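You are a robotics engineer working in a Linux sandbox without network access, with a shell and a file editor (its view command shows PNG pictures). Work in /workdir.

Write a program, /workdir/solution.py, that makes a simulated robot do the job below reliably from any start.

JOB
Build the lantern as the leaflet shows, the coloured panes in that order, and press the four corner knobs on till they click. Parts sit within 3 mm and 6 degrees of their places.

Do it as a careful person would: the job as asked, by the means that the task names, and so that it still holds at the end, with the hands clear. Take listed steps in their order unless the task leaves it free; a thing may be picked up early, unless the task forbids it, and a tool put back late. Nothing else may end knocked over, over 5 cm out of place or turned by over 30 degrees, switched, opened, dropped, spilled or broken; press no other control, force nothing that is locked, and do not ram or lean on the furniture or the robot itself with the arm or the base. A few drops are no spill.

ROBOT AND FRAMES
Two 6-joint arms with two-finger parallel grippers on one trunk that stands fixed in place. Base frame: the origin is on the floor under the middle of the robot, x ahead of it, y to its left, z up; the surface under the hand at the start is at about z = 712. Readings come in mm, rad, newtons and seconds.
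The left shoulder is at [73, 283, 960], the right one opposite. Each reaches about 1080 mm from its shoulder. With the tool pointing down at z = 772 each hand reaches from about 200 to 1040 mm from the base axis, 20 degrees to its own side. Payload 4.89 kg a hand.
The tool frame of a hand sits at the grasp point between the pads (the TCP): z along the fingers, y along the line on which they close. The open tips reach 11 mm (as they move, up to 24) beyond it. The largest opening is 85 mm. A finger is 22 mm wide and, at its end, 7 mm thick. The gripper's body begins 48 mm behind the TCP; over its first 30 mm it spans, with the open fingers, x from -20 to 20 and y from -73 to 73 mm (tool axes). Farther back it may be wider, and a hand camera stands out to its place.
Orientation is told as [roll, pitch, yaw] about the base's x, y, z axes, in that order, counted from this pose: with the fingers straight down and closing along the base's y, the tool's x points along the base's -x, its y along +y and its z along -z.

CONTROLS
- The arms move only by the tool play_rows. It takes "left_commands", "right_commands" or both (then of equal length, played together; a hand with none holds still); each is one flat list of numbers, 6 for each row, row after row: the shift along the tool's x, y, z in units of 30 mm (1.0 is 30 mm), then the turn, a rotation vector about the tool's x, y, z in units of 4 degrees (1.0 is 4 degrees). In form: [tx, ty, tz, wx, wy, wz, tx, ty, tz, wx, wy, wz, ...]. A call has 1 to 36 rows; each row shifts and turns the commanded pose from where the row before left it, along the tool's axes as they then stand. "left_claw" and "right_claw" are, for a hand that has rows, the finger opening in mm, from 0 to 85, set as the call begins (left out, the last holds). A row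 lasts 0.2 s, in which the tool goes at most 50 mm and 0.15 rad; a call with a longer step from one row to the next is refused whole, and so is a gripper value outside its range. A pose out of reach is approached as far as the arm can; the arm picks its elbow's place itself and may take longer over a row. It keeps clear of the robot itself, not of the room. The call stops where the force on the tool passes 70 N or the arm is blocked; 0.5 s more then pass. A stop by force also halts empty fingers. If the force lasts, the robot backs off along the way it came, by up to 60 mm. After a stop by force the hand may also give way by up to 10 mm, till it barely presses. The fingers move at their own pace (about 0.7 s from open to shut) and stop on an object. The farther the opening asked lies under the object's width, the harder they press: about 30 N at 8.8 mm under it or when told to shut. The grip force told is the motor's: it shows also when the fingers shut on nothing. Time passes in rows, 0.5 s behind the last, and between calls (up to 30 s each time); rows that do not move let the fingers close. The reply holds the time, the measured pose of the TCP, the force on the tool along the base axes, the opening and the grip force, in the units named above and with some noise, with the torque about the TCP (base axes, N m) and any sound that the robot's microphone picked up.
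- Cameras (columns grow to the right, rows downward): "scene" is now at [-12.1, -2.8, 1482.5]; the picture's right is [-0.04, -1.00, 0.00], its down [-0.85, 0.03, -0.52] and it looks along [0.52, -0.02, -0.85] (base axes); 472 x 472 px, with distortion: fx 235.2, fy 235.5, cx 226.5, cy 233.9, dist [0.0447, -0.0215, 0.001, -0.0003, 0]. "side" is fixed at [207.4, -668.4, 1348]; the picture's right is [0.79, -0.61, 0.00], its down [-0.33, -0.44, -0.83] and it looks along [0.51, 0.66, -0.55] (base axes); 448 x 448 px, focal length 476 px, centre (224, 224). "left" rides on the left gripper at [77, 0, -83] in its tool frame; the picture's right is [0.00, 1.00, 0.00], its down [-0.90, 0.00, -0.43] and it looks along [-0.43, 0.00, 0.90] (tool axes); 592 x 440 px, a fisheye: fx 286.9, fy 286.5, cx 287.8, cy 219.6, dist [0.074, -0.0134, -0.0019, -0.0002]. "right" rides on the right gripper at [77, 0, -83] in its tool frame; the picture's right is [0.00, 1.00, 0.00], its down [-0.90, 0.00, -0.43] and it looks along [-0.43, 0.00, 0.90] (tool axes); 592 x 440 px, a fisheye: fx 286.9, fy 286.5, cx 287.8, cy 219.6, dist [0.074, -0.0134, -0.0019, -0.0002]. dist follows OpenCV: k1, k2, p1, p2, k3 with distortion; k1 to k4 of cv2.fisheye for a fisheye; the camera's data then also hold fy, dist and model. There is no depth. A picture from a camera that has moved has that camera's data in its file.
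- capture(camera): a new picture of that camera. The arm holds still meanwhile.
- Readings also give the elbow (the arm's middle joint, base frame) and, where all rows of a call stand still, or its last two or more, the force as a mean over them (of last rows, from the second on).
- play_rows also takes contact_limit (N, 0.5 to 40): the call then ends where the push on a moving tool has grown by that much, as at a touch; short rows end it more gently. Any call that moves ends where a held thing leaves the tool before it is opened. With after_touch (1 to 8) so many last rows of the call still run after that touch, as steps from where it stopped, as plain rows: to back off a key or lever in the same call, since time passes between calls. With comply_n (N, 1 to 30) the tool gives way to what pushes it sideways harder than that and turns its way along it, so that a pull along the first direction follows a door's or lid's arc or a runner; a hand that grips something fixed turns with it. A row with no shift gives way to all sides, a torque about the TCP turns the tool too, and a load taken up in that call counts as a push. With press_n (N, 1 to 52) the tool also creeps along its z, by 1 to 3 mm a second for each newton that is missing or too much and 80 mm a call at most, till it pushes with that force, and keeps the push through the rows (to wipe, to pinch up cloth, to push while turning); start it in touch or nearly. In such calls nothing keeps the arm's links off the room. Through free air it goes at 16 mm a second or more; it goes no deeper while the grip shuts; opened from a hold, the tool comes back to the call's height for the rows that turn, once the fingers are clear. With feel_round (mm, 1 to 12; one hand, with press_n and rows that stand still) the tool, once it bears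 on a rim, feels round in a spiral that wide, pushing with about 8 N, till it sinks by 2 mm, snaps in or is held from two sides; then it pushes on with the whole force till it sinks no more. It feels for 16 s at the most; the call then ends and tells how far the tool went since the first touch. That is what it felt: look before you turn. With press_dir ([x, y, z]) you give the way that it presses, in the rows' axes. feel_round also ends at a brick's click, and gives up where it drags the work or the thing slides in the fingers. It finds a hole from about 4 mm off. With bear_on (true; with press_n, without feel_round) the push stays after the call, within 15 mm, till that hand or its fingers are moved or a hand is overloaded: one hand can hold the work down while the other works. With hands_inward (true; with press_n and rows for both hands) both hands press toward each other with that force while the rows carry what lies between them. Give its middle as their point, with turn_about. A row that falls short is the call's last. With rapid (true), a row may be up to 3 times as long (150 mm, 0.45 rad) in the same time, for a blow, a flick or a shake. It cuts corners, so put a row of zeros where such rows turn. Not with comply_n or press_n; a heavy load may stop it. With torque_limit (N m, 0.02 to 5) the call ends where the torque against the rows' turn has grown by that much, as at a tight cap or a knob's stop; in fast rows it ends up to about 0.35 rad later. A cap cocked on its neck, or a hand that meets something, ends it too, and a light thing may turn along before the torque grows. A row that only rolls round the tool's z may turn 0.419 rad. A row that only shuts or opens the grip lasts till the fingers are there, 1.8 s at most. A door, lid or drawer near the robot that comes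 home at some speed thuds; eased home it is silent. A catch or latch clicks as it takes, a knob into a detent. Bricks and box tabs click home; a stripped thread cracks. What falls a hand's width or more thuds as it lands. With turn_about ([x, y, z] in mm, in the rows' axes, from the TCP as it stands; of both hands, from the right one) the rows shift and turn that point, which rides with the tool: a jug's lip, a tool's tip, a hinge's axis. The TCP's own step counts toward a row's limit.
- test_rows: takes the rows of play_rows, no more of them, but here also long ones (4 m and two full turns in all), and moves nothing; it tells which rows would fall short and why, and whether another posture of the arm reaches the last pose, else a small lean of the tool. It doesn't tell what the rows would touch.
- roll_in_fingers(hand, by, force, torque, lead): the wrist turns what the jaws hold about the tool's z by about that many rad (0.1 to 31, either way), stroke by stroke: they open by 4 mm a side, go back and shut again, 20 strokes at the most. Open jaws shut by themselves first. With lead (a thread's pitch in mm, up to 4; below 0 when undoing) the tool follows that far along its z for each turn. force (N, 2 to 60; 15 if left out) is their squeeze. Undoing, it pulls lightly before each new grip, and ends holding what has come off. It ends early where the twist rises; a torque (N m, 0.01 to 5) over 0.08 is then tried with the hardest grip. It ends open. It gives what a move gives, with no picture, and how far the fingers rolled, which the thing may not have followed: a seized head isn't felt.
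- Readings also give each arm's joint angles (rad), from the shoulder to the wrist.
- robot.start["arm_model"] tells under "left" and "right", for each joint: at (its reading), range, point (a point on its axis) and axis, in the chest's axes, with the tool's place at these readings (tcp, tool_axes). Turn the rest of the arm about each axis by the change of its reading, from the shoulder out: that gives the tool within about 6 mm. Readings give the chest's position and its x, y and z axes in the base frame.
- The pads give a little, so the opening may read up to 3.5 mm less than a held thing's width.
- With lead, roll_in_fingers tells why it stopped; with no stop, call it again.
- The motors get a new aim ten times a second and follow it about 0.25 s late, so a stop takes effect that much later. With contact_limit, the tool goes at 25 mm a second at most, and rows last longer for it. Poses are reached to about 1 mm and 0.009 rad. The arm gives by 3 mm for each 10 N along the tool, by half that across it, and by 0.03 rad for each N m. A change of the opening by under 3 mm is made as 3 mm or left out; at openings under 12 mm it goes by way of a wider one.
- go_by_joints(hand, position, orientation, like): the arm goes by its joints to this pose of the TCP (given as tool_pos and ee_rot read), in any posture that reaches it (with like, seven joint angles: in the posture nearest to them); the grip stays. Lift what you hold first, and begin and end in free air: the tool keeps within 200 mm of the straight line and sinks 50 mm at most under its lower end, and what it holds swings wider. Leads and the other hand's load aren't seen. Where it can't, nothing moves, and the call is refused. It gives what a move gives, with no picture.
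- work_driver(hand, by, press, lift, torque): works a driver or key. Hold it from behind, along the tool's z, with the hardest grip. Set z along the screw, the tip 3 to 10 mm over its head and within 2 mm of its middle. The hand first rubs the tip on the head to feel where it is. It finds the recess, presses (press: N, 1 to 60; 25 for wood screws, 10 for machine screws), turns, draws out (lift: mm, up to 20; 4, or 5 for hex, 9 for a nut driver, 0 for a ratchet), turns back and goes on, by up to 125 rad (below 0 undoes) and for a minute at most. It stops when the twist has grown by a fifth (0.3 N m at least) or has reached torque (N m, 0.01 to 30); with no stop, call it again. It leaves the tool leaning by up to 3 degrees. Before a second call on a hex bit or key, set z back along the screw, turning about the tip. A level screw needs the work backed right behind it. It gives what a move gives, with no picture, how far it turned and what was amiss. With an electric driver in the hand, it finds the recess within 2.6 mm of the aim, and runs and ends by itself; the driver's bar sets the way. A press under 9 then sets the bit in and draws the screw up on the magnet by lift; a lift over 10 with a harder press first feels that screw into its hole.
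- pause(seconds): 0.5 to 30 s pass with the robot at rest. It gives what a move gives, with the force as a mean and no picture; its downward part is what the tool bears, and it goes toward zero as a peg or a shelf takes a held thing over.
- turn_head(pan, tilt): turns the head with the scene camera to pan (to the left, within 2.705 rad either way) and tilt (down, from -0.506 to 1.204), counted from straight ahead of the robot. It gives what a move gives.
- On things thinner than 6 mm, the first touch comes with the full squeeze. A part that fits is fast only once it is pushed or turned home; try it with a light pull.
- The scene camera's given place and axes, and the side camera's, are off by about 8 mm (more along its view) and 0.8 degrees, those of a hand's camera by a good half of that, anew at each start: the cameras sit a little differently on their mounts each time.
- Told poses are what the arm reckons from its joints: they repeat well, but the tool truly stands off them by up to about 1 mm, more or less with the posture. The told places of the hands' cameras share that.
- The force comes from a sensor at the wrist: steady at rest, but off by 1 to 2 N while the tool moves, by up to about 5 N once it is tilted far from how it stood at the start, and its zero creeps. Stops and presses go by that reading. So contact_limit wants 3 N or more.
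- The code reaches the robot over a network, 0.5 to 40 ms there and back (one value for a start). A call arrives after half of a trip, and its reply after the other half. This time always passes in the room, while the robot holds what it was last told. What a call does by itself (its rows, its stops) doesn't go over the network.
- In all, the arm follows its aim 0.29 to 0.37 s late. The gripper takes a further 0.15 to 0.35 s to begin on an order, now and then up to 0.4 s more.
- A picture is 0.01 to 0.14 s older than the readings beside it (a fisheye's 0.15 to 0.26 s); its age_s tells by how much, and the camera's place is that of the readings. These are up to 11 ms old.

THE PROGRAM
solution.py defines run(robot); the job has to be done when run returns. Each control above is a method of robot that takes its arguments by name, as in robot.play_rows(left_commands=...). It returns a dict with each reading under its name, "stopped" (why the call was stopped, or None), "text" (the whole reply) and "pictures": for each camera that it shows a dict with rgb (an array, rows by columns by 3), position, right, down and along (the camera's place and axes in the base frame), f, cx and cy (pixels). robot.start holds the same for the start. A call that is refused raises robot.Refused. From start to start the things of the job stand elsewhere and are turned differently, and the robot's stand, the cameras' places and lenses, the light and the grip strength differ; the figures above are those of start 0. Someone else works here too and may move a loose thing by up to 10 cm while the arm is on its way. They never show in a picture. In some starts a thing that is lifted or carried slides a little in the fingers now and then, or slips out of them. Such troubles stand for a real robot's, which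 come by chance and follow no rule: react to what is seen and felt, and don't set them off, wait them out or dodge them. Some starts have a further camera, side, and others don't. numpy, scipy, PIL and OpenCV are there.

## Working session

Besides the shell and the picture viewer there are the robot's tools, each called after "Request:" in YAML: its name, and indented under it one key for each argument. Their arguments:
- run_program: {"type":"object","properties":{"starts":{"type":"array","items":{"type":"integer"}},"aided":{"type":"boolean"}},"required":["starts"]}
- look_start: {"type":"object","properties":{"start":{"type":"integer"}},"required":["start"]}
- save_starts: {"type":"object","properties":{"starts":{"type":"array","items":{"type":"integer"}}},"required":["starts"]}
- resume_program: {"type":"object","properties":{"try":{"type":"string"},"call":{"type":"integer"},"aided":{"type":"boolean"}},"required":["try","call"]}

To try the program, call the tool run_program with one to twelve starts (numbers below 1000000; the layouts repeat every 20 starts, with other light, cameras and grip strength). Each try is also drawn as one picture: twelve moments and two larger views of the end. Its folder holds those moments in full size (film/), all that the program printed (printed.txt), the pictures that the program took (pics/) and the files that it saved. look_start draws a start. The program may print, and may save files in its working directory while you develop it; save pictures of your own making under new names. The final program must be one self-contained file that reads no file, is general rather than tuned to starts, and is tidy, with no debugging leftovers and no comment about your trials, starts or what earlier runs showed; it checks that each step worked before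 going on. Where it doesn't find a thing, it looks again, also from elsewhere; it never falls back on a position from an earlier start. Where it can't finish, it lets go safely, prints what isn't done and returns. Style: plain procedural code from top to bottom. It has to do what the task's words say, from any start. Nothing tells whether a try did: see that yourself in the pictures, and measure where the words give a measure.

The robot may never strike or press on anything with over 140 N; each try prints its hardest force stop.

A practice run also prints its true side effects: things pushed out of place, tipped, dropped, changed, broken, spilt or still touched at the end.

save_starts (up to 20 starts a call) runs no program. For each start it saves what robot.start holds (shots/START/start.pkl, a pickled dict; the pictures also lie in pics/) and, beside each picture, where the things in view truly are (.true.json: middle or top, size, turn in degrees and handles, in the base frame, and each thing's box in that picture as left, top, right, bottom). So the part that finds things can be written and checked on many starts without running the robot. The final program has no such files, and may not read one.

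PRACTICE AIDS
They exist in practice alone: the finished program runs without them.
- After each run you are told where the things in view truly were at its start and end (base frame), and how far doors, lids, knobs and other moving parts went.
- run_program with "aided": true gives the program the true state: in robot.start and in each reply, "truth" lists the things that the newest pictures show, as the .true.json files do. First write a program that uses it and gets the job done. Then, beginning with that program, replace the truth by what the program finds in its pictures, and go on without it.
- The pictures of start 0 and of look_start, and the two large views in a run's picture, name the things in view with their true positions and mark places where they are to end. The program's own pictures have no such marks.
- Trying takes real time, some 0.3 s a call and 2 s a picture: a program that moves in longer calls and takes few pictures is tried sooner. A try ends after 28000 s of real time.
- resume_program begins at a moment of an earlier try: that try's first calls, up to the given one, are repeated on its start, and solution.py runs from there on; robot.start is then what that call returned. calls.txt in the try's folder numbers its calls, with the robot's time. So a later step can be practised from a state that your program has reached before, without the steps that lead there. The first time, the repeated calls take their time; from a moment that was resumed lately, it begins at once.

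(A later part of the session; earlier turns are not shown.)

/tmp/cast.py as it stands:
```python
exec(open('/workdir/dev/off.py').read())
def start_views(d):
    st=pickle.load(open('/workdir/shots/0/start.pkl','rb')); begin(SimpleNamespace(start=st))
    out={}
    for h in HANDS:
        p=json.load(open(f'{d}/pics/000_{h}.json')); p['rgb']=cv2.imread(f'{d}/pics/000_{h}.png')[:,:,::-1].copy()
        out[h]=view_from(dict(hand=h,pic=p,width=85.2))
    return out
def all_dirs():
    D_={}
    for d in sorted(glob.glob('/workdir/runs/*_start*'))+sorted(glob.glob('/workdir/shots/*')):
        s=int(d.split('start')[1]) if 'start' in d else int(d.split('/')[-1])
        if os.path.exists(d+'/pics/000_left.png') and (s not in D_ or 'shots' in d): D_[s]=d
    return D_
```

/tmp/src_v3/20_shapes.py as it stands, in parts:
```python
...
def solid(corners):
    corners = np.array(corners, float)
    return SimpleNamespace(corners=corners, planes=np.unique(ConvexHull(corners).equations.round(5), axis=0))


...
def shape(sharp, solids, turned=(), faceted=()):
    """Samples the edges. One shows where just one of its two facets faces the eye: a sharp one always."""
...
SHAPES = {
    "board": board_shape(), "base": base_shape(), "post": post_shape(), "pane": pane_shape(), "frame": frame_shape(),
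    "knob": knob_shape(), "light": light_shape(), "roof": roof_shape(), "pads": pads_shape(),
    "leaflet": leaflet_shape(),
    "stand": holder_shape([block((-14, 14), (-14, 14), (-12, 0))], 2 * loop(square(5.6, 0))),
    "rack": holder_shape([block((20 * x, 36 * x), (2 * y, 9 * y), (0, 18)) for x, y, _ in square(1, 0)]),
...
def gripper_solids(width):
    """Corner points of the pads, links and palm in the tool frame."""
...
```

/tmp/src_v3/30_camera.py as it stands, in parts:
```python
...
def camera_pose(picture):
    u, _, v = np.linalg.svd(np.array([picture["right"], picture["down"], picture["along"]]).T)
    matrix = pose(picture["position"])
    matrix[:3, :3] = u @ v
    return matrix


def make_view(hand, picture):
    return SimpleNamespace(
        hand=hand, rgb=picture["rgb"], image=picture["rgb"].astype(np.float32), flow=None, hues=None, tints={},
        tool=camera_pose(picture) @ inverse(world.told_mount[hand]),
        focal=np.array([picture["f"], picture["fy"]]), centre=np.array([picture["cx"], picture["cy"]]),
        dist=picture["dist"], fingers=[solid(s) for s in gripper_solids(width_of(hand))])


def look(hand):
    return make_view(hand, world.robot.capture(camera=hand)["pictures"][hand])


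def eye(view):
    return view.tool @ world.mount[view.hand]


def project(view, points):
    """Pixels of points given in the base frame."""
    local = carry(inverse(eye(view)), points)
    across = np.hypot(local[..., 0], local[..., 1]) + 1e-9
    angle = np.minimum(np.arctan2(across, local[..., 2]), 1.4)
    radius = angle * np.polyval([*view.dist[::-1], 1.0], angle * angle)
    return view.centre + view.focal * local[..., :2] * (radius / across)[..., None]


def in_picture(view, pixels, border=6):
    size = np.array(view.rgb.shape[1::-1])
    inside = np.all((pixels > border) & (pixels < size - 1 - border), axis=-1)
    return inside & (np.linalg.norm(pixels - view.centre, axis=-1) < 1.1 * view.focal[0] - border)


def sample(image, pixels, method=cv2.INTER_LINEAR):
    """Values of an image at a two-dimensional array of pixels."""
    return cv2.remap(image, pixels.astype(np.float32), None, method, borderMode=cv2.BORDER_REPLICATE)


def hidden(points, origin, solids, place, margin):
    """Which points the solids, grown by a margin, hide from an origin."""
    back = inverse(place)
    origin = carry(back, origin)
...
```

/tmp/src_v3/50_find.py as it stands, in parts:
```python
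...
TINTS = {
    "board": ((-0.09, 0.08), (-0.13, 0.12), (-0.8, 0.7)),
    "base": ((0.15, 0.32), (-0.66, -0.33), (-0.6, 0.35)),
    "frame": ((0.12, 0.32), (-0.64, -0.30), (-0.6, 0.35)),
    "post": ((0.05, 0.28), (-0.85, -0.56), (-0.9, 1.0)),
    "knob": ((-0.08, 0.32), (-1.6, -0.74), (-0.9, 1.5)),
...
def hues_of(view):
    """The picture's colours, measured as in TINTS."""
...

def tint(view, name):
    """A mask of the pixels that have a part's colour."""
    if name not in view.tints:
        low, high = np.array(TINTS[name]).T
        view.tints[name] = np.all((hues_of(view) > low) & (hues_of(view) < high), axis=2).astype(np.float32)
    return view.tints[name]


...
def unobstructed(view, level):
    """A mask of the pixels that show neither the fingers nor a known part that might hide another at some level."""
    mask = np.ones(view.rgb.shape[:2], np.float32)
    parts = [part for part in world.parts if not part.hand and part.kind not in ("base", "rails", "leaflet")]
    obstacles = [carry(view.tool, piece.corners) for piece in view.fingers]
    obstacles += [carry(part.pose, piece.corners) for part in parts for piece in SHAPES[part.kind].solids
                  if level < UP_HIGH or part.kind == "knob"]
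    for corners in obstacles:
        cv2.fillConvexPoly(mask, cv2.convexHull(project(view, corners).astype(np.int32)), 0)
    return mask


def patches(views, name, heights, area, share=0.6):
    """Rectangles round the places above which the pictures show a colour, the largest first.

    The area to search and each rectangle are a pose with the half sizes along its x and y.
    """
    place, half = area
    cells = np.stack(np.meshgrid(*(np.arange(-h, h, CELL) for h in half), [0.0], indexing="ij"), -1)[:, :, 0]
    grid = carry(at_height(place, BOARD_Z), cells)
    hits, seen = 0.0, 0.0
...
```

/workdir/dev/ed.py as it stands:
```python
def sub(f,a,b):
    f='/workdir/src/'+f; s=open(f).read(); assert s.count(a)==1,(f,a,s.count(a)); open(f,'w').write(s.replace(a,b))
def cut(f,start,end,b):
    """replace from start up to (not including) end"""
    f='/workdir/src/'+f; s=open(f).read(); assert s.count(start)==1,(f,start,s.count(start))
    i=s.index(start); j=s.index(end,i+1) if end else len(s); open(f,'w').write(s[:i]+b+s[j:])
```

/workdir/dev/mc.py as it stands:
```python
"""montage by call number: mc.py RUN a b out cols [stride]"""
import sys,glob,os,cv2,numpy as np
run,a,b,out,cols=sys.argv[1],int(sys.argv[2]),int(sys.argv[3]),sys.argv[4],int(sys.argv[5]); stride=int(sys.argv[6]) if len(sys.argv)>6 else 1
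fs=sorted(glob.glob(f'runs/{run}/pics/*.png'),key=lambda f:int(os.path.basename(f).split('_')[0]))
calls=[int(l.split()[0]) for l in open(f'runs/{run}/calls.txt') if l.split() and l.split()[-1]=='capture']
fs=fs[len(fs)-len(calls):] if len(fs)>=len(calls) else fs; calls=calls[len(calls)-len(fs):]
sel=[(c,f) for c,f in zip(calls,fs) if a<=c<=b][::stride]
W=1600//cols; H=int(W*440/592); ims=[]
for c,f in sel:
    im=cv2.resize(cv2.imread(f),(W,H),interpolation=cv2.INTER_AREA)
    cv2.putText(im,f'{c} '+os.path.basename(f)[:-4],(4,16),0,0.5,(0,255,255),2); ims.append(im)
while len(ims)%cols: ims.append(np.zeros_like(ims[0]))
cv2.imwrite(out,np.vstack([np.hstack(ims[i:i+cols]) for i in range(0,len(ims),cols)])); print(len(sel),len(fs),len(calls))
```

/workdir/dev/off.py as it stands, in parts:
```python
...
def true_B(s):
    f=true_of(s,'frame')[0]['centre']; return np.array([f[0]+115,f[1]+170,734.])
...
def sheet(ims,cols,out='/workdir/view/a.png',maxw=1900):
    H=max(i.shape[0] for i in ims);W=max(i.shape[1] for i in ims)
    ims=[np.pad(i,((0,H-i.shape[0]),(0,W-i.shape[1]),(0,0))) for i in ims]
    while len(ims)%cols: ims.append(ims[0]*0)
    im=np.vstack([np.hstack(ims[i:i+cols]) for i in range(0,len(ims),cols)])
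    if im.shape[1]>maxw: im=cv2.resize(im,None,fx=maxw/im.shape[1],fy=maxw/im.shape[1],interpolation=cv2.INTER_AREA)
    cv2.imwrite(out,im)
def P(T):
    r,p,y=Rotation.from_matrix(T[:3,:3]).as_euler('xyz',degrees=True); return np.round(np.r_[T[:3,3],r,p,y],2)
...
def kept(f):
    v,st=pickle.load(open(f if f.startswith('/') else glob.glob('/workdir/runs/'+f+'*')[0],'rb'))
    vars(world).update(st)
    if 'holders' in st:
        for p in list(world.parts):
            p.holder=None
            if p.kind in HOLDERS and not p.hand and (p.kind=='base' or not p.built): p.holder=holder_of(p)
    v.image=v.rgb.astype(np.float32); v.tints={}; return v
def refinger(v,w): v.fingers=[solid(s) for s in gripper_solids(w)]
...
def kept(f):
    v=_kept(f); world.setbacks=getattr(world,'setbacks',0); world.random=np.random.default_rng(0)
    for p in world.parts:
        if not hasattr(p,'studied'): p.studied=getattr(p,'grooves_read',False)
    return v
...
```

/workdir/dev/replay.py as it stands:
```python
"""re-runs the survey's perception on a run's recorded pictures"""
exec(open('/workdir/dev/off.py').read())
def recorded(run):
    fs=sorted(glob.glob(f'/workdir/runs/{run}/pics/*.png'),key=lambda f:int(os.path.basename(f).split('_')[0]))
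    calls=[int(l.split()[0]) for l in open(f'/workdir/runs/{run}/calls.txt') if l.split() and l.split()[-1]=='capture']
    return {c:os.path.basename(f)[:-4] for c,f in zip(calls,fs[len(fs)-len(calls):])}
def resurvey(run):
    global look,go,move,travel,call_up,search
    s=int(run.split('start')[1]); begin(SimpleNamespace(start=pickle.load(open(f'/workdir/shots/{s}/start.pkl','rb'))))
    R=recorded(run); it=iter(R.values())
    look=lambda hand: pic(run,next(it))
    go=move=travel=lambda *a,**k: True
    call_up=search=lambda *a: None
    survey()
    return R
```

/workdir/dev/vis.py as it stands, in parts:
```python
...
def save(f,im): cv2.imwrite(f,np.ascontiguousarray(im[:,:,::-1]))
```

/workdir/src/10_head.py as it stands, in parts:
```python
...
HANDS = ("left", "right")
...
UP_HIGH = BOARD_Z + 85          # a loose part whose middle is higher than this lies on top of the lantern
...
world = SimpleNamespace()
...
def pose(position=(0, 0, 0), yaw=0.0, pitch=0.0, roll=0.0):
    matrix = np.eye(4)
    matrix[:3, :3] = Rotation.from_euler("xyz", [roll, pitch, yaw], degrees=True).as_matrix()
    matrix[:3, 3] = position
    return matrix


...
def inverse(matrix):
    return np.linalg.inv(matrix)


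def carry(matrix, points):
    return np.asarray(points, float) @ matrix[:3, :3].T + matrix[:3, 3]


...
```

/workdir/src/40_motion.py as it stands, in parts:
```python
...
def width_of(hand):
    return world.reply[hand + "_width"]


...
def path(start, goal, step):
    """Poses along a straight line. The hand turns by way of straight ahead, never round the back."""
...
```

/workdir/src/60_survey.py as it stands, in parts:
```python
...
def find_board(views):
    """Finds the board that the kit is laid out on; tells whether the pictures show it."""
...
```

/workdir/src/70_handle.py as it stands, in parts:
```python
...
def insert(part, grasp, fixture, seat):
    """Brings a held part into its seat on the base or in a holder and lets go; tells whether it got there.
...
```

```bash
cd /workdir && cat > /tmp/c2.py <<'P'
exec(open('/tmp/cast.py').read())
D_=all_dirs(); print(len(D_))
rows=[]
for s,d in sorted(D_.items()):
    for h,v in start_views(d).items():
        logs=np.log(cv2.GaussianBlur(v.image,(0,0),0.9)+4); r,g,b=logs.transpose(2,0,1)
        f=cv2.erode((unobstructed(v,0)==0).astype(np.uint8),np.ones((9,9),np.uint8))>0
        f&=in_picture(v,np.stack(np.meshgrid(np.arange(592),np.arange(440)),-1))
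        fr,fb=np.median((r-g)[f]),np.median((b-g)[f])
        R,B=r-g-fr,b-g-fb
        p=((R+B)/2>0.09)&(np.abs(B-R-.13)<0.15)&(g>3.3)&~f
        grey=v.image.mean(2); lap=grey-cv2.GaussianBlur(grey,(0,0),1.5)
        noise=1.48*np.median(np.abs(lap[f]))
        gm=np.hypot(cv2.Sobel(grey,cv2.CV_32F,1,0),cv2.Sobel(grey,cv2.CV_32F,0,1)); gs=cv2.GaussianBlur(grey,(0,0),2); gm2=np.hypot(cv2.Sobel(gs,cv2.CV_32F,1,0),cv2.Sobel(gs,cv2.CV_32F,0,1))
        sharp=np.percentile(gm,99.7)/np.percentile(gm2,99.7)
        rows.append((s,h=='left',np.exp(np.median(g[f])),fr,fb,p.sum(),np.median(R[p]),np.median(B[p]),np.exp(np.median(g[p])),noise,sharp,(v.rgb.max(2)>252).mean()*100))
A=np.array(rows,float); np.save('/tmp/A.npy',A)
names='s left fg fr fb np R B g noise sharp clip'.split()
for i,n in list(enumerate(names))[2:]:
    o=np.argsort(A[:,i]); print(n,np.nanpercentile(A[:,i],[0,1,5,50,95,99,100]).round(2),'lo',[f"{int(a)}{'RL'[int(b)]}" for a,b in A[o[:3],:2]],'hi',[f"{int(a)}{'RL'[int(b)]}" for a,b in A[o[-3:],:2]])
P
python3 /tmp/c2.py
```

```text
148
fg [ 38.92  44.47  48.24  60.94  80.94  86.72 105.21] lo ['5026R', '5088L', '5022L'] hi ['5034R', '5R', '5067R']
fr [-0.05 -0.04 -0.02  0.02  0.06  0.07  0.21] lo ['5090R', '5036R', '7R'] hi ['5079R', '129R', '138L']
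fb [-0.16 -0.09 -0.07 -0.03  0.01  0.02  0.07] lo ['138L', '129R', '133L'] hi ['5090R', '130R', '5044R']
np [ 6641.   20746.85 28857.   42330.5  58305.75 62950.2  67640.  ] lo ['121L', '5063L', '5080R'] hi ['5044R', '5084R', '5031R']
R [0.09 0.09 0.1  0.1  0.11 0.11 0.12] lo ['138L', '5011L', '110L'] hi ['5024R', '5078R', '5026R']
B [0.21 0.22 0.22 0.24 0.25 0.25 0.27] lo ['5080R', '5000R', '122R'] hi ['134R', '5079L', '5026R']
g [ 35.17  66.01  70.31  83.2   99.1  108.   109.86] lo ['5026R', '5088L', '135R'] hi ['5031L', '5074L', '5R']
noise [0.94 0.99 1.12 1.93 2.86 2.98 3.14] lo ['5020L', '5022R', '5071L'] hi ['5057R', '5060L', '5020R']
sharp [1.76 1.78 1.85 2.23 2.62 2.75 2.85] lo ['5039R', '5015R', '5091L'] hi ['5092L', '5058R', '5066R']
clip [ 0.    0.    0.    0.04  5.78 10.77 14.29] lo ['0R', '1L', '5096L'] hi ['5R', '5006R', '5034R']
```

```bash
cd /workdir && python3 - <<'P'
import cv2,numpy as np,glob
L=['5026R','5026L','5034R','5006R','5067R','5044R','5080R','5063L','5088L','5039R','5020R','5000R']
ims=[]
for k in L:
    im=cv2.imread(f"shots/{k[:-1]}/pics/000_{'left' if k[-1]=='L' else 'right'}.png"); cv2.putText(im,k,(5,25),0,.9,(0,255,255),2); ims.append(im)
cv2.imwrite('view/ext.png',cv2.resize(np.vstack([np.hstack(ims[i:i+4]) for i in (0,4,8)]),None,fx=.7,fy=.7,interpolation=cv2.INTER_AREA))
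P
```

```text
(no output)
```

View /workdir/view/ext.png

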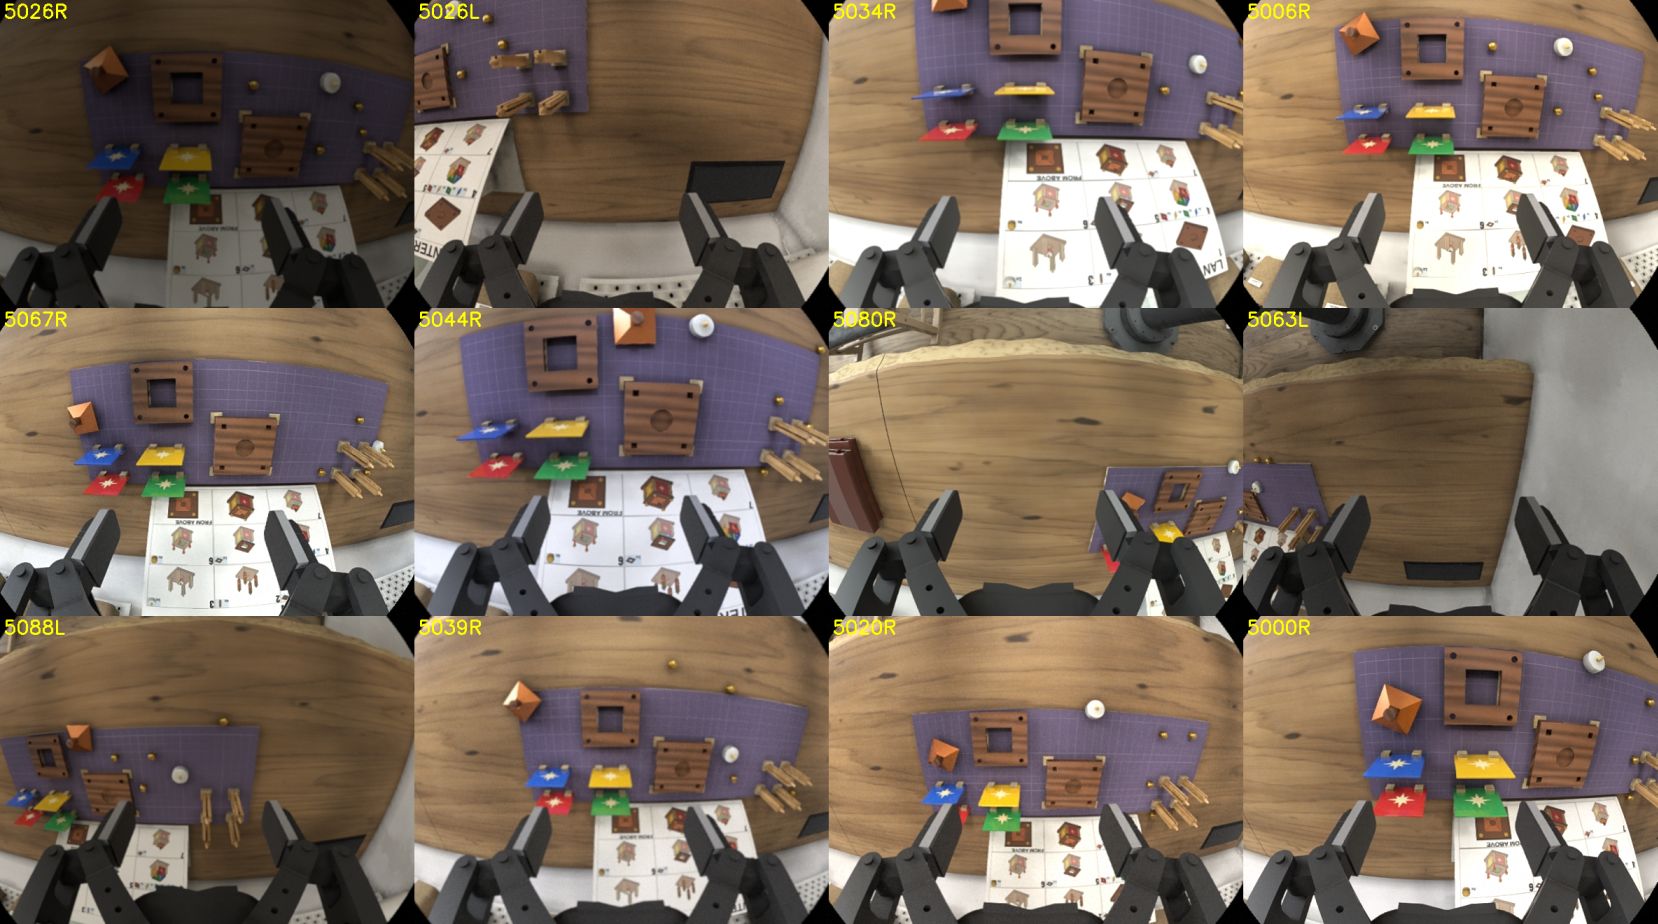

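```bash
cd /workdir && cat dev/ed.py; grep -n "hues\|board_colour" src/*.py; cat dev/hook.py | head -60; cat dev/inject.py; cat /tmp/seq0.py; cat dev/droptest.py
```

```text
def sub(f,a,b):
    f='/workdir/src/'+f; s=open(f).read(); assert s.count(a)==1,(f,a,s.count(a)); open(f,'w').write(s.replace(a,b))
def cut(f,start,end,b):
    """replace from start up to (not including) end"""
    f='/workdir/src/'+f; s=open(f).read(); assert s.count(start)==1,(f,start,s.count(start))
    i=s.index(start); j=s.index(end,i+1) if end else len(s); open(f,'w').write(s[:i]+b+s[j:])
src/30_camera.py:12:        hand=hand, rgb=picture["rgb"], image=picture["rgb"].astype(np.float32), flow=None, hues=None, tints={},
src/50_find.py:57:def hues_of(view):
src/50_find.py:59:    if view.hues is None:
src/50_find.py:64:            world.board_colour[view.hand] = np.median(logs[purple], axis=0)
src/50_find.py:65:        red, green, blue = (logs - world.board_colour.get(view.hand, np.log([94, 82, 100]))).transpose(2, 0, 1)
src/50_find.py:66:        view.hues = np.dstack([red - green, blue - green, green]).astype(np.float32)
src/50_find.py:67:    return view.hues
src/50_find.py:74:        view.tints[name] = np.all((hues_of(view) > low) & (hues_of(view) < high), axis=2).astype(np.float32)
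src/50_find.py:285:    """Finds which way up a round part lies. Shine and shade mislead, so each picture's hues count once more."""
src/50_find.py:287:    hues = [SimpleNamespace(**{**vars(view), "image": 80 * hues_of(view)[..., [1, 1, 1]], "flow": None})
src/50_find.py:289:    return home_in(views + hues, part, fallen_poses(part.kind, spot) + standing_poses(part.kind, spot), reach)
src/60_survey.py:9:    world.aim, world.shoulder, world.told_mount, world.mount, world.board_colour = {}, {}, {}, {}, {}

# ---- dev hooks
import pickle, os, time, traceback
np.set_printoptions(precision=2,suppress=True,linewidth=200)
LOG=open('log.txt','w')
CALLS=[0]
def note(*a):
    print(f"[{CALLS[0]}]",*[round(float(x),2) if isinstance(x,(float,np.floating)) else [round(float(y),2) for y in x] if isinstance(x,list) and x and isinstance(x[0],(float,np.floating)) else x for x in a],file=LOG,flush=True)
def P(T):
    r,p,y=Rotation.from_matrix(T[:3,:3]).as_euler('xyz',degrees=True); return np.round(np.r_[T[:3,3],r,p,y],1)
def D(a,b):
    s=step_between(a,b); return np.round(np.r_[s[:3],np.degrees(s[3:])],2)
def state():
    st={k:v for k,v in vars(world).items() if k not in('robot','reply')}
    for p in world.parts:
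        if p.grasp is not None: p.grasp.views=None; p.grasp.grip=SimpleNamespace(**p.grasp.grip._asdict()) if hasattr(p.grasp.grip,'_asdict') else p.grasp.grip
    return st
def keep(name,view):
    v=SimpleNamespace(**{**vars(view),'image':None,'flow':None,'hues':None,'tints':{}})
    pickle.dump((v,state()),open(f"k{CALLS[0]:03d}_{name.replace(' ','_')}.pkl",'wb'))
def mark(name):
    note('MARK',name,'t',world.reply['t'],'cpu',round(time.process_time()))
    pickle.dump(state(),open(f'state_{name}.pkl','wb'))
class Spy:
    def __init__(s,r): s.r=r; s.start=r.start; s.Refused=r.Refused
    def __getattr__(s,n):
        f=getattr(s.r,n)
        def g(**k):
            CALLS[0]+=1
            o=f(**k)
            extra={a:b for a,b in o.items() if a not in s.start and not any(w in a for w in('joints allow','mean force','mean torque','stopped','text','stops so far'))}
            if n!='capture' and (extra or (o['stopped'] and 'contact_limit' not in k)): note('  !!',str(o['stopped'])[:150],str(extra)[:200])
            return o
        return g
_run=run
def run(robot):
    robot=Spy(robot)
    if 'RESUME' in globals():
        world.robot,world.reply=robot,robot.start
        vars(world).update(pickle.loads(RESUME)); CALLS[0]=RESUME_CALL
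        resumed()
    else: _run(robot)
# dev only: lets parts fall somewhere on their way, to practise picking them up again
TRUTH=[[]]; RNG=[None]; DROPS=[0]
def look(hand):
    o=world.robot.capture(camera=hand); TRUTH[0]=o.get('truth',TRUTH[0])
    return make_view(hand,o['pictures'][hand])
def tell(name,near):
    key=name.replace(' pane',' resin').replace('light','tea light').replace('post','lantern post').replace('frame','top frame')
    T=TRUTH[0]; T=T.get('things',T) if isinstance(T,dict) else T
    c=[t for t in T if key in t['name']]
    if c:
        t=min(c,key=lambda t:np.linalg.norm(np.array(t['centre'])-near)); note('TRUE',name,t['centre'],t['yaw'],t['tilt'],'EST',near)
_look_again=look_again
def look_again(part):
    old=list(world.parts); _look_again(part)
    for p in parts_named(part.name):
        if all(p is not q for q in old): tell(p.name,centre_of(p)[:3,3]); note('   tilt',tilt_of(p.pose))
_bring=bring_over
def bring_over(part,grasp,fixture,seat,entry):
    global go
    if RNG[0] is None: RNG[0]=np.random.default_rng(int(abs(world.robot.start['left_tool_pos'][0]*1000))+SALT)
    rng=RNG[0]
    if not fixture.built or hasattr(grasp,'tried') or DROPS[0]>=MAXD or rng.random()>PD[part.kind]:
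        grasp.tried=True; return _bring(part,grasp,fixture,seat,entry)
    DROPS[0]+=1; hand=grasp.hand; legs=[]; _go=go
    go=lambda h,g,step=40.,**k: legs.append(g) or True
    travel(hand,shifted(fixture.pose@seat@grasp.tool,z=entry+34)); go=_go
    pts=[world.aim[hand]]+legs; dur=np.array([0.9+np.linalg.norm(a[:3,3]-b[:3,3])/170 for a,b in zip(pts,pts[1:])])
    t=rng.uniform(0,min(dur.sum(),TMAX)) if rng.random()>LATE else dur.sum()-rng.uniform(0.4,1.5)
    for a,b,d in zip(pts,pts[1:],dur):
        if t>=d: go(hand,b); t-=d
        else:
            ps=path(a,b,3); go(hand,ps[int(np.clip((t-.3)/(d-.5),0,1)*(len(ps)-1))]); break
    note('DROPPED',part.name,P(tool_of(hand)@part.pose),'B',P(fixture.pose)[:2])
    set_claw(hand,min(85,grasp.grip.width+5),4); set_claw(hand,grasp.grip.shut,4)
    return False
SALT=0; MAXD=0; TMAX=4.0; PD=dict(post=0,light=0,pane=0,frame=0,knob=0,roof=0)
LATE=0
# dev only: lets parts fall on purpose to practise picking them up again
TRUTH=[[]]
_look=look
def look(hand):
    o=world.robot.capture(camera=hand); TRUTH[0]=o.get('truth',TRUTH[0])
    return make_view(hand,o['pictures'][hand])
def tell(name,near):
    key=name.replace(' pane',' resin').replace('light','tea light').replace('post','lantern post')
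    T=TRUTH[0]; T=T.get('things',T) if isinstance(T,dict) else T
    c=[t for t in T if key in t['name']]
    if c:
        t=min(c,key=lambda t:np.linalg.norm(np.array(t['centre'])-near)); note('TRUE',name,t['centre'],t['yaw'],t['tilt'])
def drop_test(name,rng):
    part=[p for p in parts_named(name) if not p.built]; part=part[rng.integers(len(part))]
    if not has_fallen(part):
        grasp=take(part,[shifted(upright(part.pose),z=100)])
        if not grasp: note('SKIP',name); return
        up=rng.uniform(0,100); nudge(grasp.hand,z=up,step=25)
        if up>50 and part.kind not in('post','pane') or up>85:
            d=unit(the('base').pose[:3,3]-world.aim[grasp.hand][:3,3])*rng.uniform(0,60)
            nudge(grasp.hand,d[0],d[1],step=25)
        tool=world.aim[grasp.hand]; far=stretch(grasp.hand,tool)>730
        move(grasp.hand,pose(rng.uniform(-25,25,3)*(1,1,0))@tool@pose(pitch=rng.uniform(-25,25)*(1+2*(part.kind not in('post','pane','frame')))*(up>30)*(not far)),10)
        part.pose,part.hand=tool_of(grasp.hand)@part.pose,None
        set_claw(grasp.hand,70); note('DROPPED',name,up,P(part.pose)); nudge(grasp.hand,z=40,step=20)
        look_again(part)
    for _ in range(5):

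        part=next((p for p in parts_named(name) if has_fallen(p)),None)
        if is_missing(name): note('RESULT missing',name); KIT[name]-=1; return
        if part is None: note('RESULT up',name); return
        mid=carry(part.pose,middle_of(part.kind)); note('EST',mid,tilt_of(part.pose)); tell(name,mid)
        way=right_up(part)
        if not way: break
        look_again(part)
    note('RESULT gave up',name)
    part=next((p for p in parts_named(name) if has_fallen(p)),None)
    if part: part.name='lost '+part.kind; KIT[name]-=1
def _run(robot):
    begin(robot); survey(); mark('survey')
    rng=np.random.default_rng(int(abs(robot.start['left_tool_pos'][0]*1000)))
    for i,name in enumerate(SEQ):
        drop_test(name,rng); mark(f'd{i}')
```

```bash
cd /workdir && sed -n 1,140p src/20_shapes.py; sed -n '/^def has_fallen/,/^def /p' src/*.py
```

```text
# ---------------------------------------------------------------- shapes of the parts
# A shape has sharp edges, turned surfaces (whose outline depends on the view) and convex solids.

def square(half, z, x=0.0, y=0.0):
    return [(x + a * half, y + b * half, z) for a, b in ((1, 1), (-1, 1), (-1, -1), (1, -1))]


def circle(radius, z, x=0.0, y=0.0, count=24):
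    turn = np.arange(count) * 2 * np.pi / count
    return [(x + radius * np.cos(t), y + radius * np.sin(t), z) for t in turn]


def loop(points):
    return list(zip(points, points[1:] + points[:1]))


def block(xs, ys, zs):
    return list(itertools.product(xs, ys, zs))


def block_edges(corners):
    return [(a, b) for a, b in itertools.combinations(corners, 2) if np.sum(np.not_equal(a, b)) == 1]


def turned_solid(profile, inset=0.0):
    return [p for radius, z in profile for p in circle(radius - inset, z, count=12)]


def solid(corners):
    corners = np.array(corners, float)
    return SimpleNamespace(corners=corners, planes=np.unique(ConvexHull(corners).equations.round(5), axis=0))


def turned_edges(profile, count=32):
    """The facet edges of a turned surface, each with the normals of the two facets that meet at it."""
    closed = [(0, profile[0][1]), *profile, (0, profile[-1][1])]
    rings = np.array([circle(max(radius, 1e-3), z, count=count) for radius, z in closed])
    ahead = np.roll(rings, -1, axis=1)
    normals = unit(np.cross(ahead[1:] - rings[:-1], rings[1:] - ahead[:-1]))
    edges = []
    for i, j in itertools.product(range(1, len(rings) - 1), range(count)):
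        edges.append((rings[i, j], ahead[i, j], normals[i - 1, j], normals[i, j]))
        if i < len(rings) - 2:
            edges.append((rings[i, j], rings[i + 1, j], normals[i, j - 1], normals[i, j]))
    return edges


def shape(sharp, solids, turned=(), faceted=()):
    """Samples the edges. One shows where just one of its two facets faces the eye: a sharp one always."""
    anyway = np.array([0.3, 0.5, 0.8])
    edges = [(a, b, anyway, -anyway, 2.0) for a, b in np.array(sharp, float)]
    edges += [(*edge, 0.7) for profile in turned for edge in turned_edges(profile)] + list(faceted)
    samples = []
    for a, b, one, other, spacing in edges:
        length = np.linalg.norm(b - a)
        trim = 1.0 if length > 8 else 0.0
        count = max(1, round((length - 2 * trim) / spacing))
        for along in trim + (np.arange(count) + 0.5) * (length - 2 * trim) / count:
            samples.append((a + (b - a) * along / length, (b - a) / length, one, other))
    samples = np.array(samples)
    return SimpleNamespace(points=samples[:, 0], tangents=samples[:, 1], facets=samples[:, 2:],
                           sharp=np.all(samples[:, 2] == anyway, axis=1), solids=[solid(s) for s in solids])


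BOARD = np.array([140.0, 380.0])    # half its size
CORNER = 47.5                   # mortises, pegs and holes lie this far from the lantern's axis in x and y
CORNERS = [(CORNER, CORNER), (-CORNER, CORNER), (-CORNER, -CORNER), (CORNER, -CORNER)]
BASE_HEIGHT = 16.0
TENON = 11.0
POST_HEIGHT = 92.0
PEG = [(4.5, 92.0), (4.5, 98.5), (2.9, 101.7), (2.9, 107.2), (2.3, 108.0)]
PANE_HEIGHT = 90.0
FRAME_HEIGHT = 9.0
PLUG = 6.0
KNOB = [(8.6, 0.0), (8.6, 6.5), (9.5, 10.5), (7.7, 16.3), (1.8, 20.0)]
LIGHT = [(19.0, 0.0), (19.0, 18.0), (17.8, 19.0)]
FLAME = [(3.2, 19.0), (4.4, 25.0), (1.0, 36.0)]
HANDLE = [(8.0, 23.0), (8.0, 40.0), (10.0, 42.0), (10.0, 44.0), (8.5, 46.0)]


def board_shape():
    """Origin in the middle of the top face."""
    return shape(loop([(x * BOARD[0], y * BOARD[1], 0) for x, y, _ in square(1, 0)]), [])


def base_shape():
    """Origin in the middle of the top face."""
    body = block((-65, 65), (-65, 65), (-BASE_HEIGHT, 0))
    edges = loop(square(65, 0)) + loop(circle(20.5, 0))
    for x, y in CORNERS:
        edges += 2 * loop(square(5.3, 0, x, y))
    return shape(edges, [body])


def post_shape():
    """Origin on the axis at the shoulder above the tenon; the grooves face -x and -y."""
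    section = [(9, 9), (-9, 9), (-9, 2.1), (-4, 2.1), (-4, -2.1), (-9, -2.1), (-9, -9),
               (-2.1, -9), (-2.1, -4), (2.1, -4), (2.1, -9), (9, -9)]
    edges = [((x, y, 0), (x, y, POST_HEIGHT)) for x, y in section if max(abs(x), abs(y)) == 9]
    edges += 2 * (loop([(x, y, POST_HEIGHT) for x, y in section]) + loop([(x, y, 0) for x, y in section]))
    tenon = block((-5, 5), (-5, 5), (-TENON, 0))
    solids = [block((-9, 9), (-9, 9), (0, POST_HEIGHT)), tenon, turned_solid(PEG[:2], 0.2), turned_solid(PEG[2:], 0.2)]
    return shape(edges + block_edges(tenon) + loop(square(5, -TENON)), solids, [PEG])


def pane_shape():
    """Origin in the middle of the lower edge; x runs along that edge."""
    body = block((-42.5, 42.5), (-1.5, 1.5), (0, PANE_HEIGHT))
    edges = block_edges(body)
    ends = [(a, b) for a, b in edges if a[1] != b[1]]
    return shape(edges + 5 * ends, [body])


def frame_shape():
    """Origin in the middle of the lower face."""
    top = FRAME_HEIGHT
    edges = block_edges(block((-60, 60), (-60, 60), (0, top))) + loop(square(28, top)) + loop(square(28, 0))
    for x, y in CORNERS:
        edges += loop(circle(5, top, x, y))
    bars = [block((-60, 60), (28 * s, 60 * s), (0, top)) for s in (1, -1)]
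    bars += [block((28 * s, 60 * s), (-60, 60), (0, top)) for s in (1, -1)]
    return shape(edges, bars)


def knob_shape():
    """Origin in the middle of the foot. The bore counts only where it is seen from well below."""
    bore = [(a, b, (a + b) * (1, 1, 0) + (0, 0, -4), (a + b) * (1, 1, 0) + (0, 0, 4), 0.4)
            for a, b in np.array(loop(circle(3.2, -0.1)))]
    return shape([], [turned_solid(KNOB[:2], 0.2), turned_solid(KNOB[1:], 0.2)], [KNOB], bore)


def light_shape():
    """Origin in the middle of the foot."""
    return shape([], [turned_solid(LIGHT, 0.2), turned_solid(FLAME, 0.2)], [LIGHT, FLAME, FLAME])


def roof_shape():
    """Origin in the middle under the eaves; the plug for the frame's window hangs below."""
    eaves, ridge = square(33, 2), square(9, 23)
    plug = block((-27.5, 27.5), (-27.5, 27.5), (-PLUG, 0))
def has_fallen(part):
    return tilt_of(part.pose) > 30 and part.kind != "frame"


def fingertip(width):
```

```bash
cd /workdir && cp -r src /tmp/src_v4 && cp -r src dev/src_v4 && python3 - <<'P'
import sys; sys.path.insert(0,'dev')
from ed import *
cut('30_camera.py','def make_view(hand, picture):','def look(hand):','''def make_view(hand, picture):
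    view = SimpleNamespace(
        hand=hand, rgb=picture["rgb"], flow=None, tints={},
        tool=camera_pose(picture) @ inverse(world.told_mount[hand]),
        focal=np.array([picture["f"], picture["fy"]]), centre=np.array([picture["cx"], picture["cy"]]),
        dist=picture["dist"], fingers=[solid(s) for s in gripper_solids(width_of(hand))])
    develop(view)
    return view


def silhouette(view, bodies=()):
    """A mask of the pixels that show the fingers or some convex bodies, each given by its corners."""
    mask = np.zeros(view.rgb.shape[:2], np.float32)
    for corners in [*(carry(view.tool, piece.corners) for piece in view.fingers), *bodies]:
        cv2.fillConvexPoly(mask, cv2.convexHull(project(view, corners).astype(np.int32)), 1)
    return mask


def board_colour(view, colours):
    """The purple board's colour, as last seen by a camera. The grey fingers tell that camera's colour cast."""
    grey = np.median(colours[silhouette(view) > 0], axis=0)
    red, green, blue = np.log((colours + 4) / (grey + 4)).transpose(2, 0, 1)
    purple = ((red + blue) / 2 - green > 0.09) & (np.abs(blue - red - 0.13) < 0.15) & (green > -0.7)
    if purple.sum() > 3000:
        world.board_colour[view.hand] = np.median(colours[purple], axis=0)
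    return world.board_colour.get(view.hand, grey * (1.5, 1.35, 1.75))


def develop(view):
    """Gives a view its image, brightened if it is dark, and its hues as they are measured in TINTS."""
    colours = cv2.GaussianBlur(view.rgb.astype(np.float32), (0, 0), 0.9)
    board = board_colour(view, colours)
    gain = max(1.0, 60 / float(board[1]))
    red, green, blue = np.log((gain * colours + 4) / (gain * board + 4)).transpose(2, 0, 1)
    view.image = gain * view.rgb.astype(np.float32)
    view.hues = np.dstack([red - green, blue - green, green]).astype(np.float32)


''')
cut('50_find.py','def hues_of(view):','def tint(view, name):','')
sub('50_find.py','(hues_of(view) > low) & (hues_of(view) < high)','(view.hues > low) & (view.hues < high)')
sub('50_find.py','''    hues = [SimpleNamespace(**{**vars(view), "image": 80 * hues_of(view)[..., [1, 1, 1]], "flow": None})
            for view in views]''','''    hues = [SimpleNamespace(**{**vars(view), "image": 80 * view.hues[..., [1, 1, 1]], "flow": None}) for view in views]''')
cut('50_find.py','    mask = np.ones(view.rgb.shape[:2], np.float32)\n    parts =','def patches(','''    parts = [part for part in world.parts if not part.hand and part.kind not in ("base", "rails", "leaflet")]
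    return 1 - silhouette(view, [carry(part.pose, piece.corners) for part in parts for piece in SHAPES[part.kind].solids
                                 if level < UP_HIGH or part.kind == "knob"])


''')
P
sed -i 's/    v.image=v.rgb.astype(np.float32); v.tints={}; return v/    world.board_colour={k:(np.exp(c)-4 if c.max()<7 else c) for k,c in getattr(world,"board_colour",{}).items()}; develop(v); v.tints={}; return v/' dev/off.py
sed -i 's/^def _xx//' dev/off.py; grep -n "misses" dev/off.py; ls runs | tr '\n' ' '; ls runs/053_start124/*.pkl | wc -l
```

```text
002_start0 003_start0 004_start0 005_start0 006_start0 007_start0 008_start1 008_start2 008_start3 008_start4 008_start5 008_start6 009_start1 009_start3 010_start0 010_start3 011_start10 011_start11 011_start13 011_start18 011_start19 011_start3 011_start5 011_start6 012_start18 013_start0 014_start0 015_start0 015_start10 016_start10 017_start10 018_start0 018_start10 018_start13 018_start3 019_start1 019_start19 020_start12 020_start13 020_start16 020_start2 020_start5 020_start7 021_start21 021_start24 021_start26 021_start28 021_start29 021_start34 021_start35 021_start37 022_start40 022_start41 022_start42 022_start43 022_start44 022_start45 022_start46 022_start47 022_start48 022_start49 023_start48 024_start48 025_start48 026_start48 027_start50 027_start51 027_start52 027_start53 027_start55 027_start56 027_start58 027_start59 028_start40 028_start44 028_start54 028_start57 028_start58 028_start63 028_start72 028_start79 029_start79 030_start79 031_start79 032_start72 033_start54 034_start100 034_start101 034_start102 034_start103 034_start104 034_start105 034_start106 034_start107 034_start108 034_start109 035_start106 035_start90 035_start91 035_start92 035_start93 035_start95 035_start96 035_start97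 036_start106 037_start106 038_start106 039_start106 040_start106 041_start106 042_start106 043_start106 044_start106 045_start106 046_start110 046_start111 046_start112 046_start113 046_start114 046_start115 046_start116 046_start117 046_start118 046_start119 048_start106 049_start120 049_start121 049_start122 049_start123 049_start124 049_start125 049_start126 049_start127 049_start128 049_start129 051_start124 052_start124 053_start124 055_start124 056_start130 056_start131 056_start132 056_start133 056_start134 056_start135 056_start136 056_start137 056_start138 056_start139 107
```

```bash
cd /workdir && cat > /tmp/c3.py <<'P'
exec(open('/tmp/cast.py').read())
def old_colour(v):
    logs=np.log(cv2.GaussianBlur(v.rgb.astype(np.float32),(0,0),0.9)+4); r,g,b=logs.transpose(2,0,1)
    p=((r+b)/2-g>0.1)&(np.abs(b-r-0.06)<0.2)&(g>3.5)
    return (np.median(logs[p],axis=0) if p.sum()>3000 else None),p.sum()
rows=[]
for f in sorted(glob.glob('/workdir/runs/053_start124/k*.pkl')+glob.glob('/workdir/runs/035_start9[0-3]/k*.pkl')):
    v=kept(f); world.board_colour={}; develop(v); o,n=old_colour(v); c=world.board_colour.get(v.hand)
    if o is None or c is None: print('none',f[-35:],n,o is None,c is None); continue
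    d=np.log(c+4)-o; rows.append((d[0]-d[1],d[2]-d[1],d[1],c[1]))
print(len(rows)); print(np.percentile(rows,[0,1,50,99,100],axis=0).round(3))
P
python3 /tmp/c3.py 2>&1 | tail -30
cat > /tmp/c4.py <<'P'
exec(open('/tmp/cast.py').read())
from multiprocessing import Pool
def one(a):
    s,d=a; V=list(start_views(d).values()); ok=find_board(V)
    B=true_B(s)
    return s,ok,(np.round(world.board[:2,3]-B[:2]+(40,0)) if ok else None)
with Pool(4) as p: R=p.map(one,sorted(all_dirs().items()))
print('not found',[s for s,ok,_ in R if not ok]); E=np.array([e for _,ok,e in R if ok]); print(np.percentile(E,[0,5,50,95,100],axis=0)); print([(s,e) for s,ok,e in R if s in(138,5026)])
P
nproc; python3 /tmp/c4.py
```

```text
none ir/runs/035_start90/k361_knob_h.pkl 58835 False True
none ir/runs/035_start90/k364_knob_g.pkl 31006 False True
573
[[ -0.    -0.01  -0.07  53.36]
 [ -0.    -0.    -0.01  57.42]
 [ -0.    -0.    -0.    80.62]
 [  0.     0.     0.01 114.94]
 [  0.01   0.     0.01 121.02]]
2
not found [5026, 5067]
[[-11.   -89.  ]
 [ -6.    -6.  ]
 [ -1.    -1.  ]
 [  4.75   4.  ]
 [  8.     8.  ]]
[(138, array([3., 4.])), (5026, None)]
```

```bash
cd /workdir && cat > /tmp/c5.py <<'P'
exec(open('/tmp/cast.py').read())
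ims=[]
def show(v):
    a=np.clip(v.image[...,::-1],0,255).astype(np.uint8).copy(); b=a.copy(); b[tint(v,'board')>0]=(0,255,0); b[silhouette(v)>0]//=2; b[silhouette(v)>0,2]=200
    ims.extend([a,b])
v=kept('035_start90/k361'); world.board_colour={}; develop(v); show(v); print(np.median(v.rgb[silhouette(v)>0],axis=0))
for s in (5026,5067):
    V=start_views(f'shots/{s}'); print(world.board_colour, [(P(p),h) for p,h in patches(list(V.values()), "board", (0,), (pose((650, 0, 0)), np.array([400, 750])))[:3]])
    for v in V.values(): show(v)
sheet(ims[:2]+ims[4:6]+ims[6:],4,maxw=1700)
P
python3 /tmp/c5.py
```

```text
[36. 30. 24.]
{'left': array([84.17, 71.09, 85.52], dtype=float32), 'right': array([34.24, 26.4 , 27.36], dtype=float32)} [(array([597., 153., 718.,   0.,   0.,  90.]), array([172., 112.])), (array([ 587.42, -222.68,  718.  ,    0.  ,    0.  ,   82.87]), array([42.43, 21.84])), (array([653.14,   3.67, 718.  ,   0.  ,   0.  , 139.9 ]), array([76.16, 39.25]))]
{'left': array([ 95.09,  83.76, 103.61], dtype=float32)} [(array([617.33, 200.93, 718.  ,   0.  ,   0.  , 179.35]), array([137.17,  77.6 ])), (array([742.2 , 111.6 , 718.  ,   0.  ,   0.  , 116.57]), array([4.13, 2.79])), (array([685., -29., 718.,   0.,   0., 180.]), array([8., 2.]))]
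```

View /workdir/view/a.png

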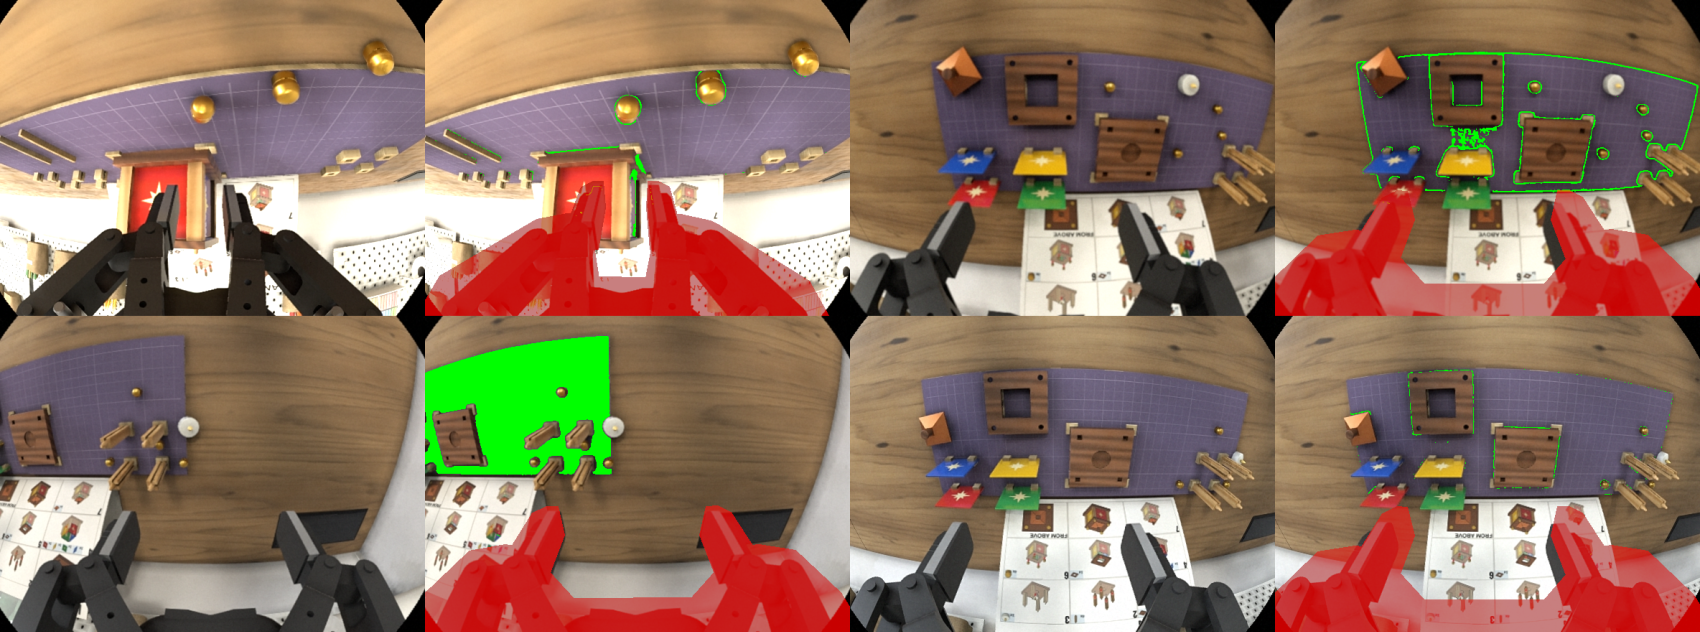

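```bash
cd /workdir && python3 - <<'P'
import sys; sys.path.insert(0,'dev')
from ed import *
cut('30_camera.py','def board_colour(view, colours):','def develop(view):','''def board_colour(view, colours):
    """The purple board's colour as a camera last saw it. The grey fingers in its first picture tell its cast."""
    logs = np.log(colours + 4)
    if view.hand not in world.grey:
        fingers = logs[cv2.erode(silhouette(view), np.ones((31, 31))) > 0]
        world.grey[view.hand] = np.median(fingers - fingers[:, [1]], axis=0) + np.median(fingers[:, 1])
        world.board_colour[view.hand] = np.exp(world.grey[view.hand] + (0.45, 0.35, 0.58)) - 4
    red, green, blue = (logs - world.grey[view.hand]).transpose(2, 0, 1)
    purple = ((red + blue) / 2 - green > 0.09) & (np.abs(blue - red - 0.12) < 0.2) & (green > -0.6)
    if purple.sum() > 3000:
        world.board_colour[view.hand] = np.median(colours[purple], axis=0)
    return world.board_colour[view.hand]


''')
sub('60_survey.py','''    world.aim, world.shoulder, world.told_mount, world.mount, world.board_colour = {}, {}, {}, {}, {}
''','''    world.aim, world.shoulder, world.told_mount, world.mount = {}, {}, {}, {}
    world.grey, world.board_colour = {}, {}
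''')
P
cat > /tmp/c6.py <<'P'
exec(open('/tmp/cast.py').read())
from multiprocessing import Pool
def one(a):
    s,d=a; V=start_views(d); ok=find_board(list(V.values())); B=true_B(s)
    rows=[]
    for h in HANDS:
        c=np.log(world.board_colour[h]+4)-world.grey[h]; rows.append((c[0]-c[1],c[2]-c[1],c[1],tint(V[h],'board').sum()))
    return s,ok,(np.round(world.board[:2,3]-B[:2]+(40,0)) if ok else None),rows
with Pool(2) as p: R=p.map(one,sorted(all_dirs().items()))
print('not found',[r[0] for r in R if not r[1]]); E=np.array([r[2] for r in R if r[1]]); print(np.percentile(E,[0,5,50,95,100],axis=0).T); print([r for r in R if r[0] in(138,5026,5067)])
print(np.percentile(np.vstack([r[3] for r in R]),[0,1,50,99,100],axis=0).round(3))
P
python3 /tmp/c6.py
python3 - <<'P'
s=open('/workdir/dev/off.py').read()
s=s.replace('develop(v); v.tints={}; return v','world.grey=getattr(world,"grey",None) or {h:np.log([62.,61,59]) for h in HANDS}; world.misses=getattr(world,"misses",[]); develop(v); v.tints={}; return v')
open('/workdir/dev/off.py','w').write(s)
P
```

```text
not found []
[[-11.    -6.    -1.     4.65   8.  ]
 [ -8.    -6.65  -1.     4.     8.  ]]
[(138, True, array([3., 4.]), [(np.float32(0.09343529), np.float32(0.24246979), np.float32(0.39199734), np.float32(50868.0)), (np.float32(0.10903025), np.float32(0.22684169), np.float32(0.2993033), np.float32(41204.0))]), (5026, True, array([ 1., -7.]), [(np.float32(0.103293896), np.float32(0.24380398), np.float32(0.37325048), np.float32(29185.0)), (np.float32(0.12642479), np.float32(0.2684753), np.float32(0.087610245), np.float32(47940.0))]), (5067, True, array([ 3., -8.]), [(np.float32(0.10230923), np.float32(0.23425531), np.float32(0.40819883), np.float32(35366.0)), (np.float32(0.10502529), np.float32(0.23046303), np.float32(0.10549784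), np.float32(47504.0))])]
[[    0.09     0.21    -0.03  7259.  ]
 [    0.1      0.22     0.1  21327.65]
 [    0.1      0.23     0.36 42441.5 ]
 [    0.11     0.25     0.55 62842.15]
 [    0.13     0.27     0.6  67712.  ]]
```

```bash
cd /workdir && cat > /tmp/p132.py <<'P'
exec(open('/workdir/dev/replay.py').read())
R=resurvey('056_start132')
pickle.dump({k:v for k,v in vars(world).items() if k not in('robot','reply')},open('/tmp/s132.pkl','wb'))
for p in world.parts: print(p.name,P(p.pose))
print(R[159],R[161],R[163])
P
python3 /tmp/p132.py | head -40; python3 dev/mc.py 056_start132 153 165 view/m132b.png 3
```

```text
stops [ 655.51 -100.19  733.85    0.      0.      0.1 ]
base [ 655.51 -100.19  733.85    0.03   -0.08    0.1 ]
leaflet [ 655.51 -100.19  733.85    0.      0.      0.1 ]
rails [ 540.04 -270.9   726.      0.      0.      0.1 ]
frame [ 540.04 -270.9   725.23   -0.06   -0.12   -0.03]
rack [ 660.36 -407.11  718.      0.      0.     89.62]
blue pane [ 660.36 -407.11  717.83   -1.42    0.32   89.61]
rack [ 730.95 -270.87  718.      0.      0.     91.47]
green pane [ 730.95 -270.87  717.84   -1.87   -0.48   91.49]
rack [ 660.06 -271.66  718.      0.      0.     89.91]
yellow pane [ 660.06 -271.66  717.52   -1.63    0.14   89.9 ]
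rack [ 730.33 -407.17  718.      0.      0.     90.01]
red pane [ 730.33 -407.17  717.82   -1.22    0.38   90.  ]
stand [651.16 230.05 730.     0.     0.    -0.02]
post [651.16 230.05 729.78  -0.05  -0.35  -0.02]
stand [650.17 160.63 730.     0.     0.    -0.5 ]
post [650.17 160.63 730.07  -0.01  -0.08  -0.5 ]
stand [725.1  230.44 730.     0.     0.    -0.31]
post [725.1  230.44 730.22   0.07   0.19  -0.31]
stand [725.59 160.59 730.     0.     0.     1.36]
post [725.59 160.59 729.85   0.08  -0.25   1.36]
roof [ 519.22 -118.52  724.36   -0.37   -0.59   37.73]
light [633.32  25.89 717.99   0.08   0.26   2.33]
knob [598.06 182.36 717.88   0.03  -0.02   0.25]
knob [521.29  71.05 717.92   0.07   0.05  -1.17]
knob [504.36  32.07 717.86   0.13   0.02   0.75]
knob [464.12 -45.53 711.92  -0.05   0.06   0.35]
189_right 191_right 193_right
7 158 158
```

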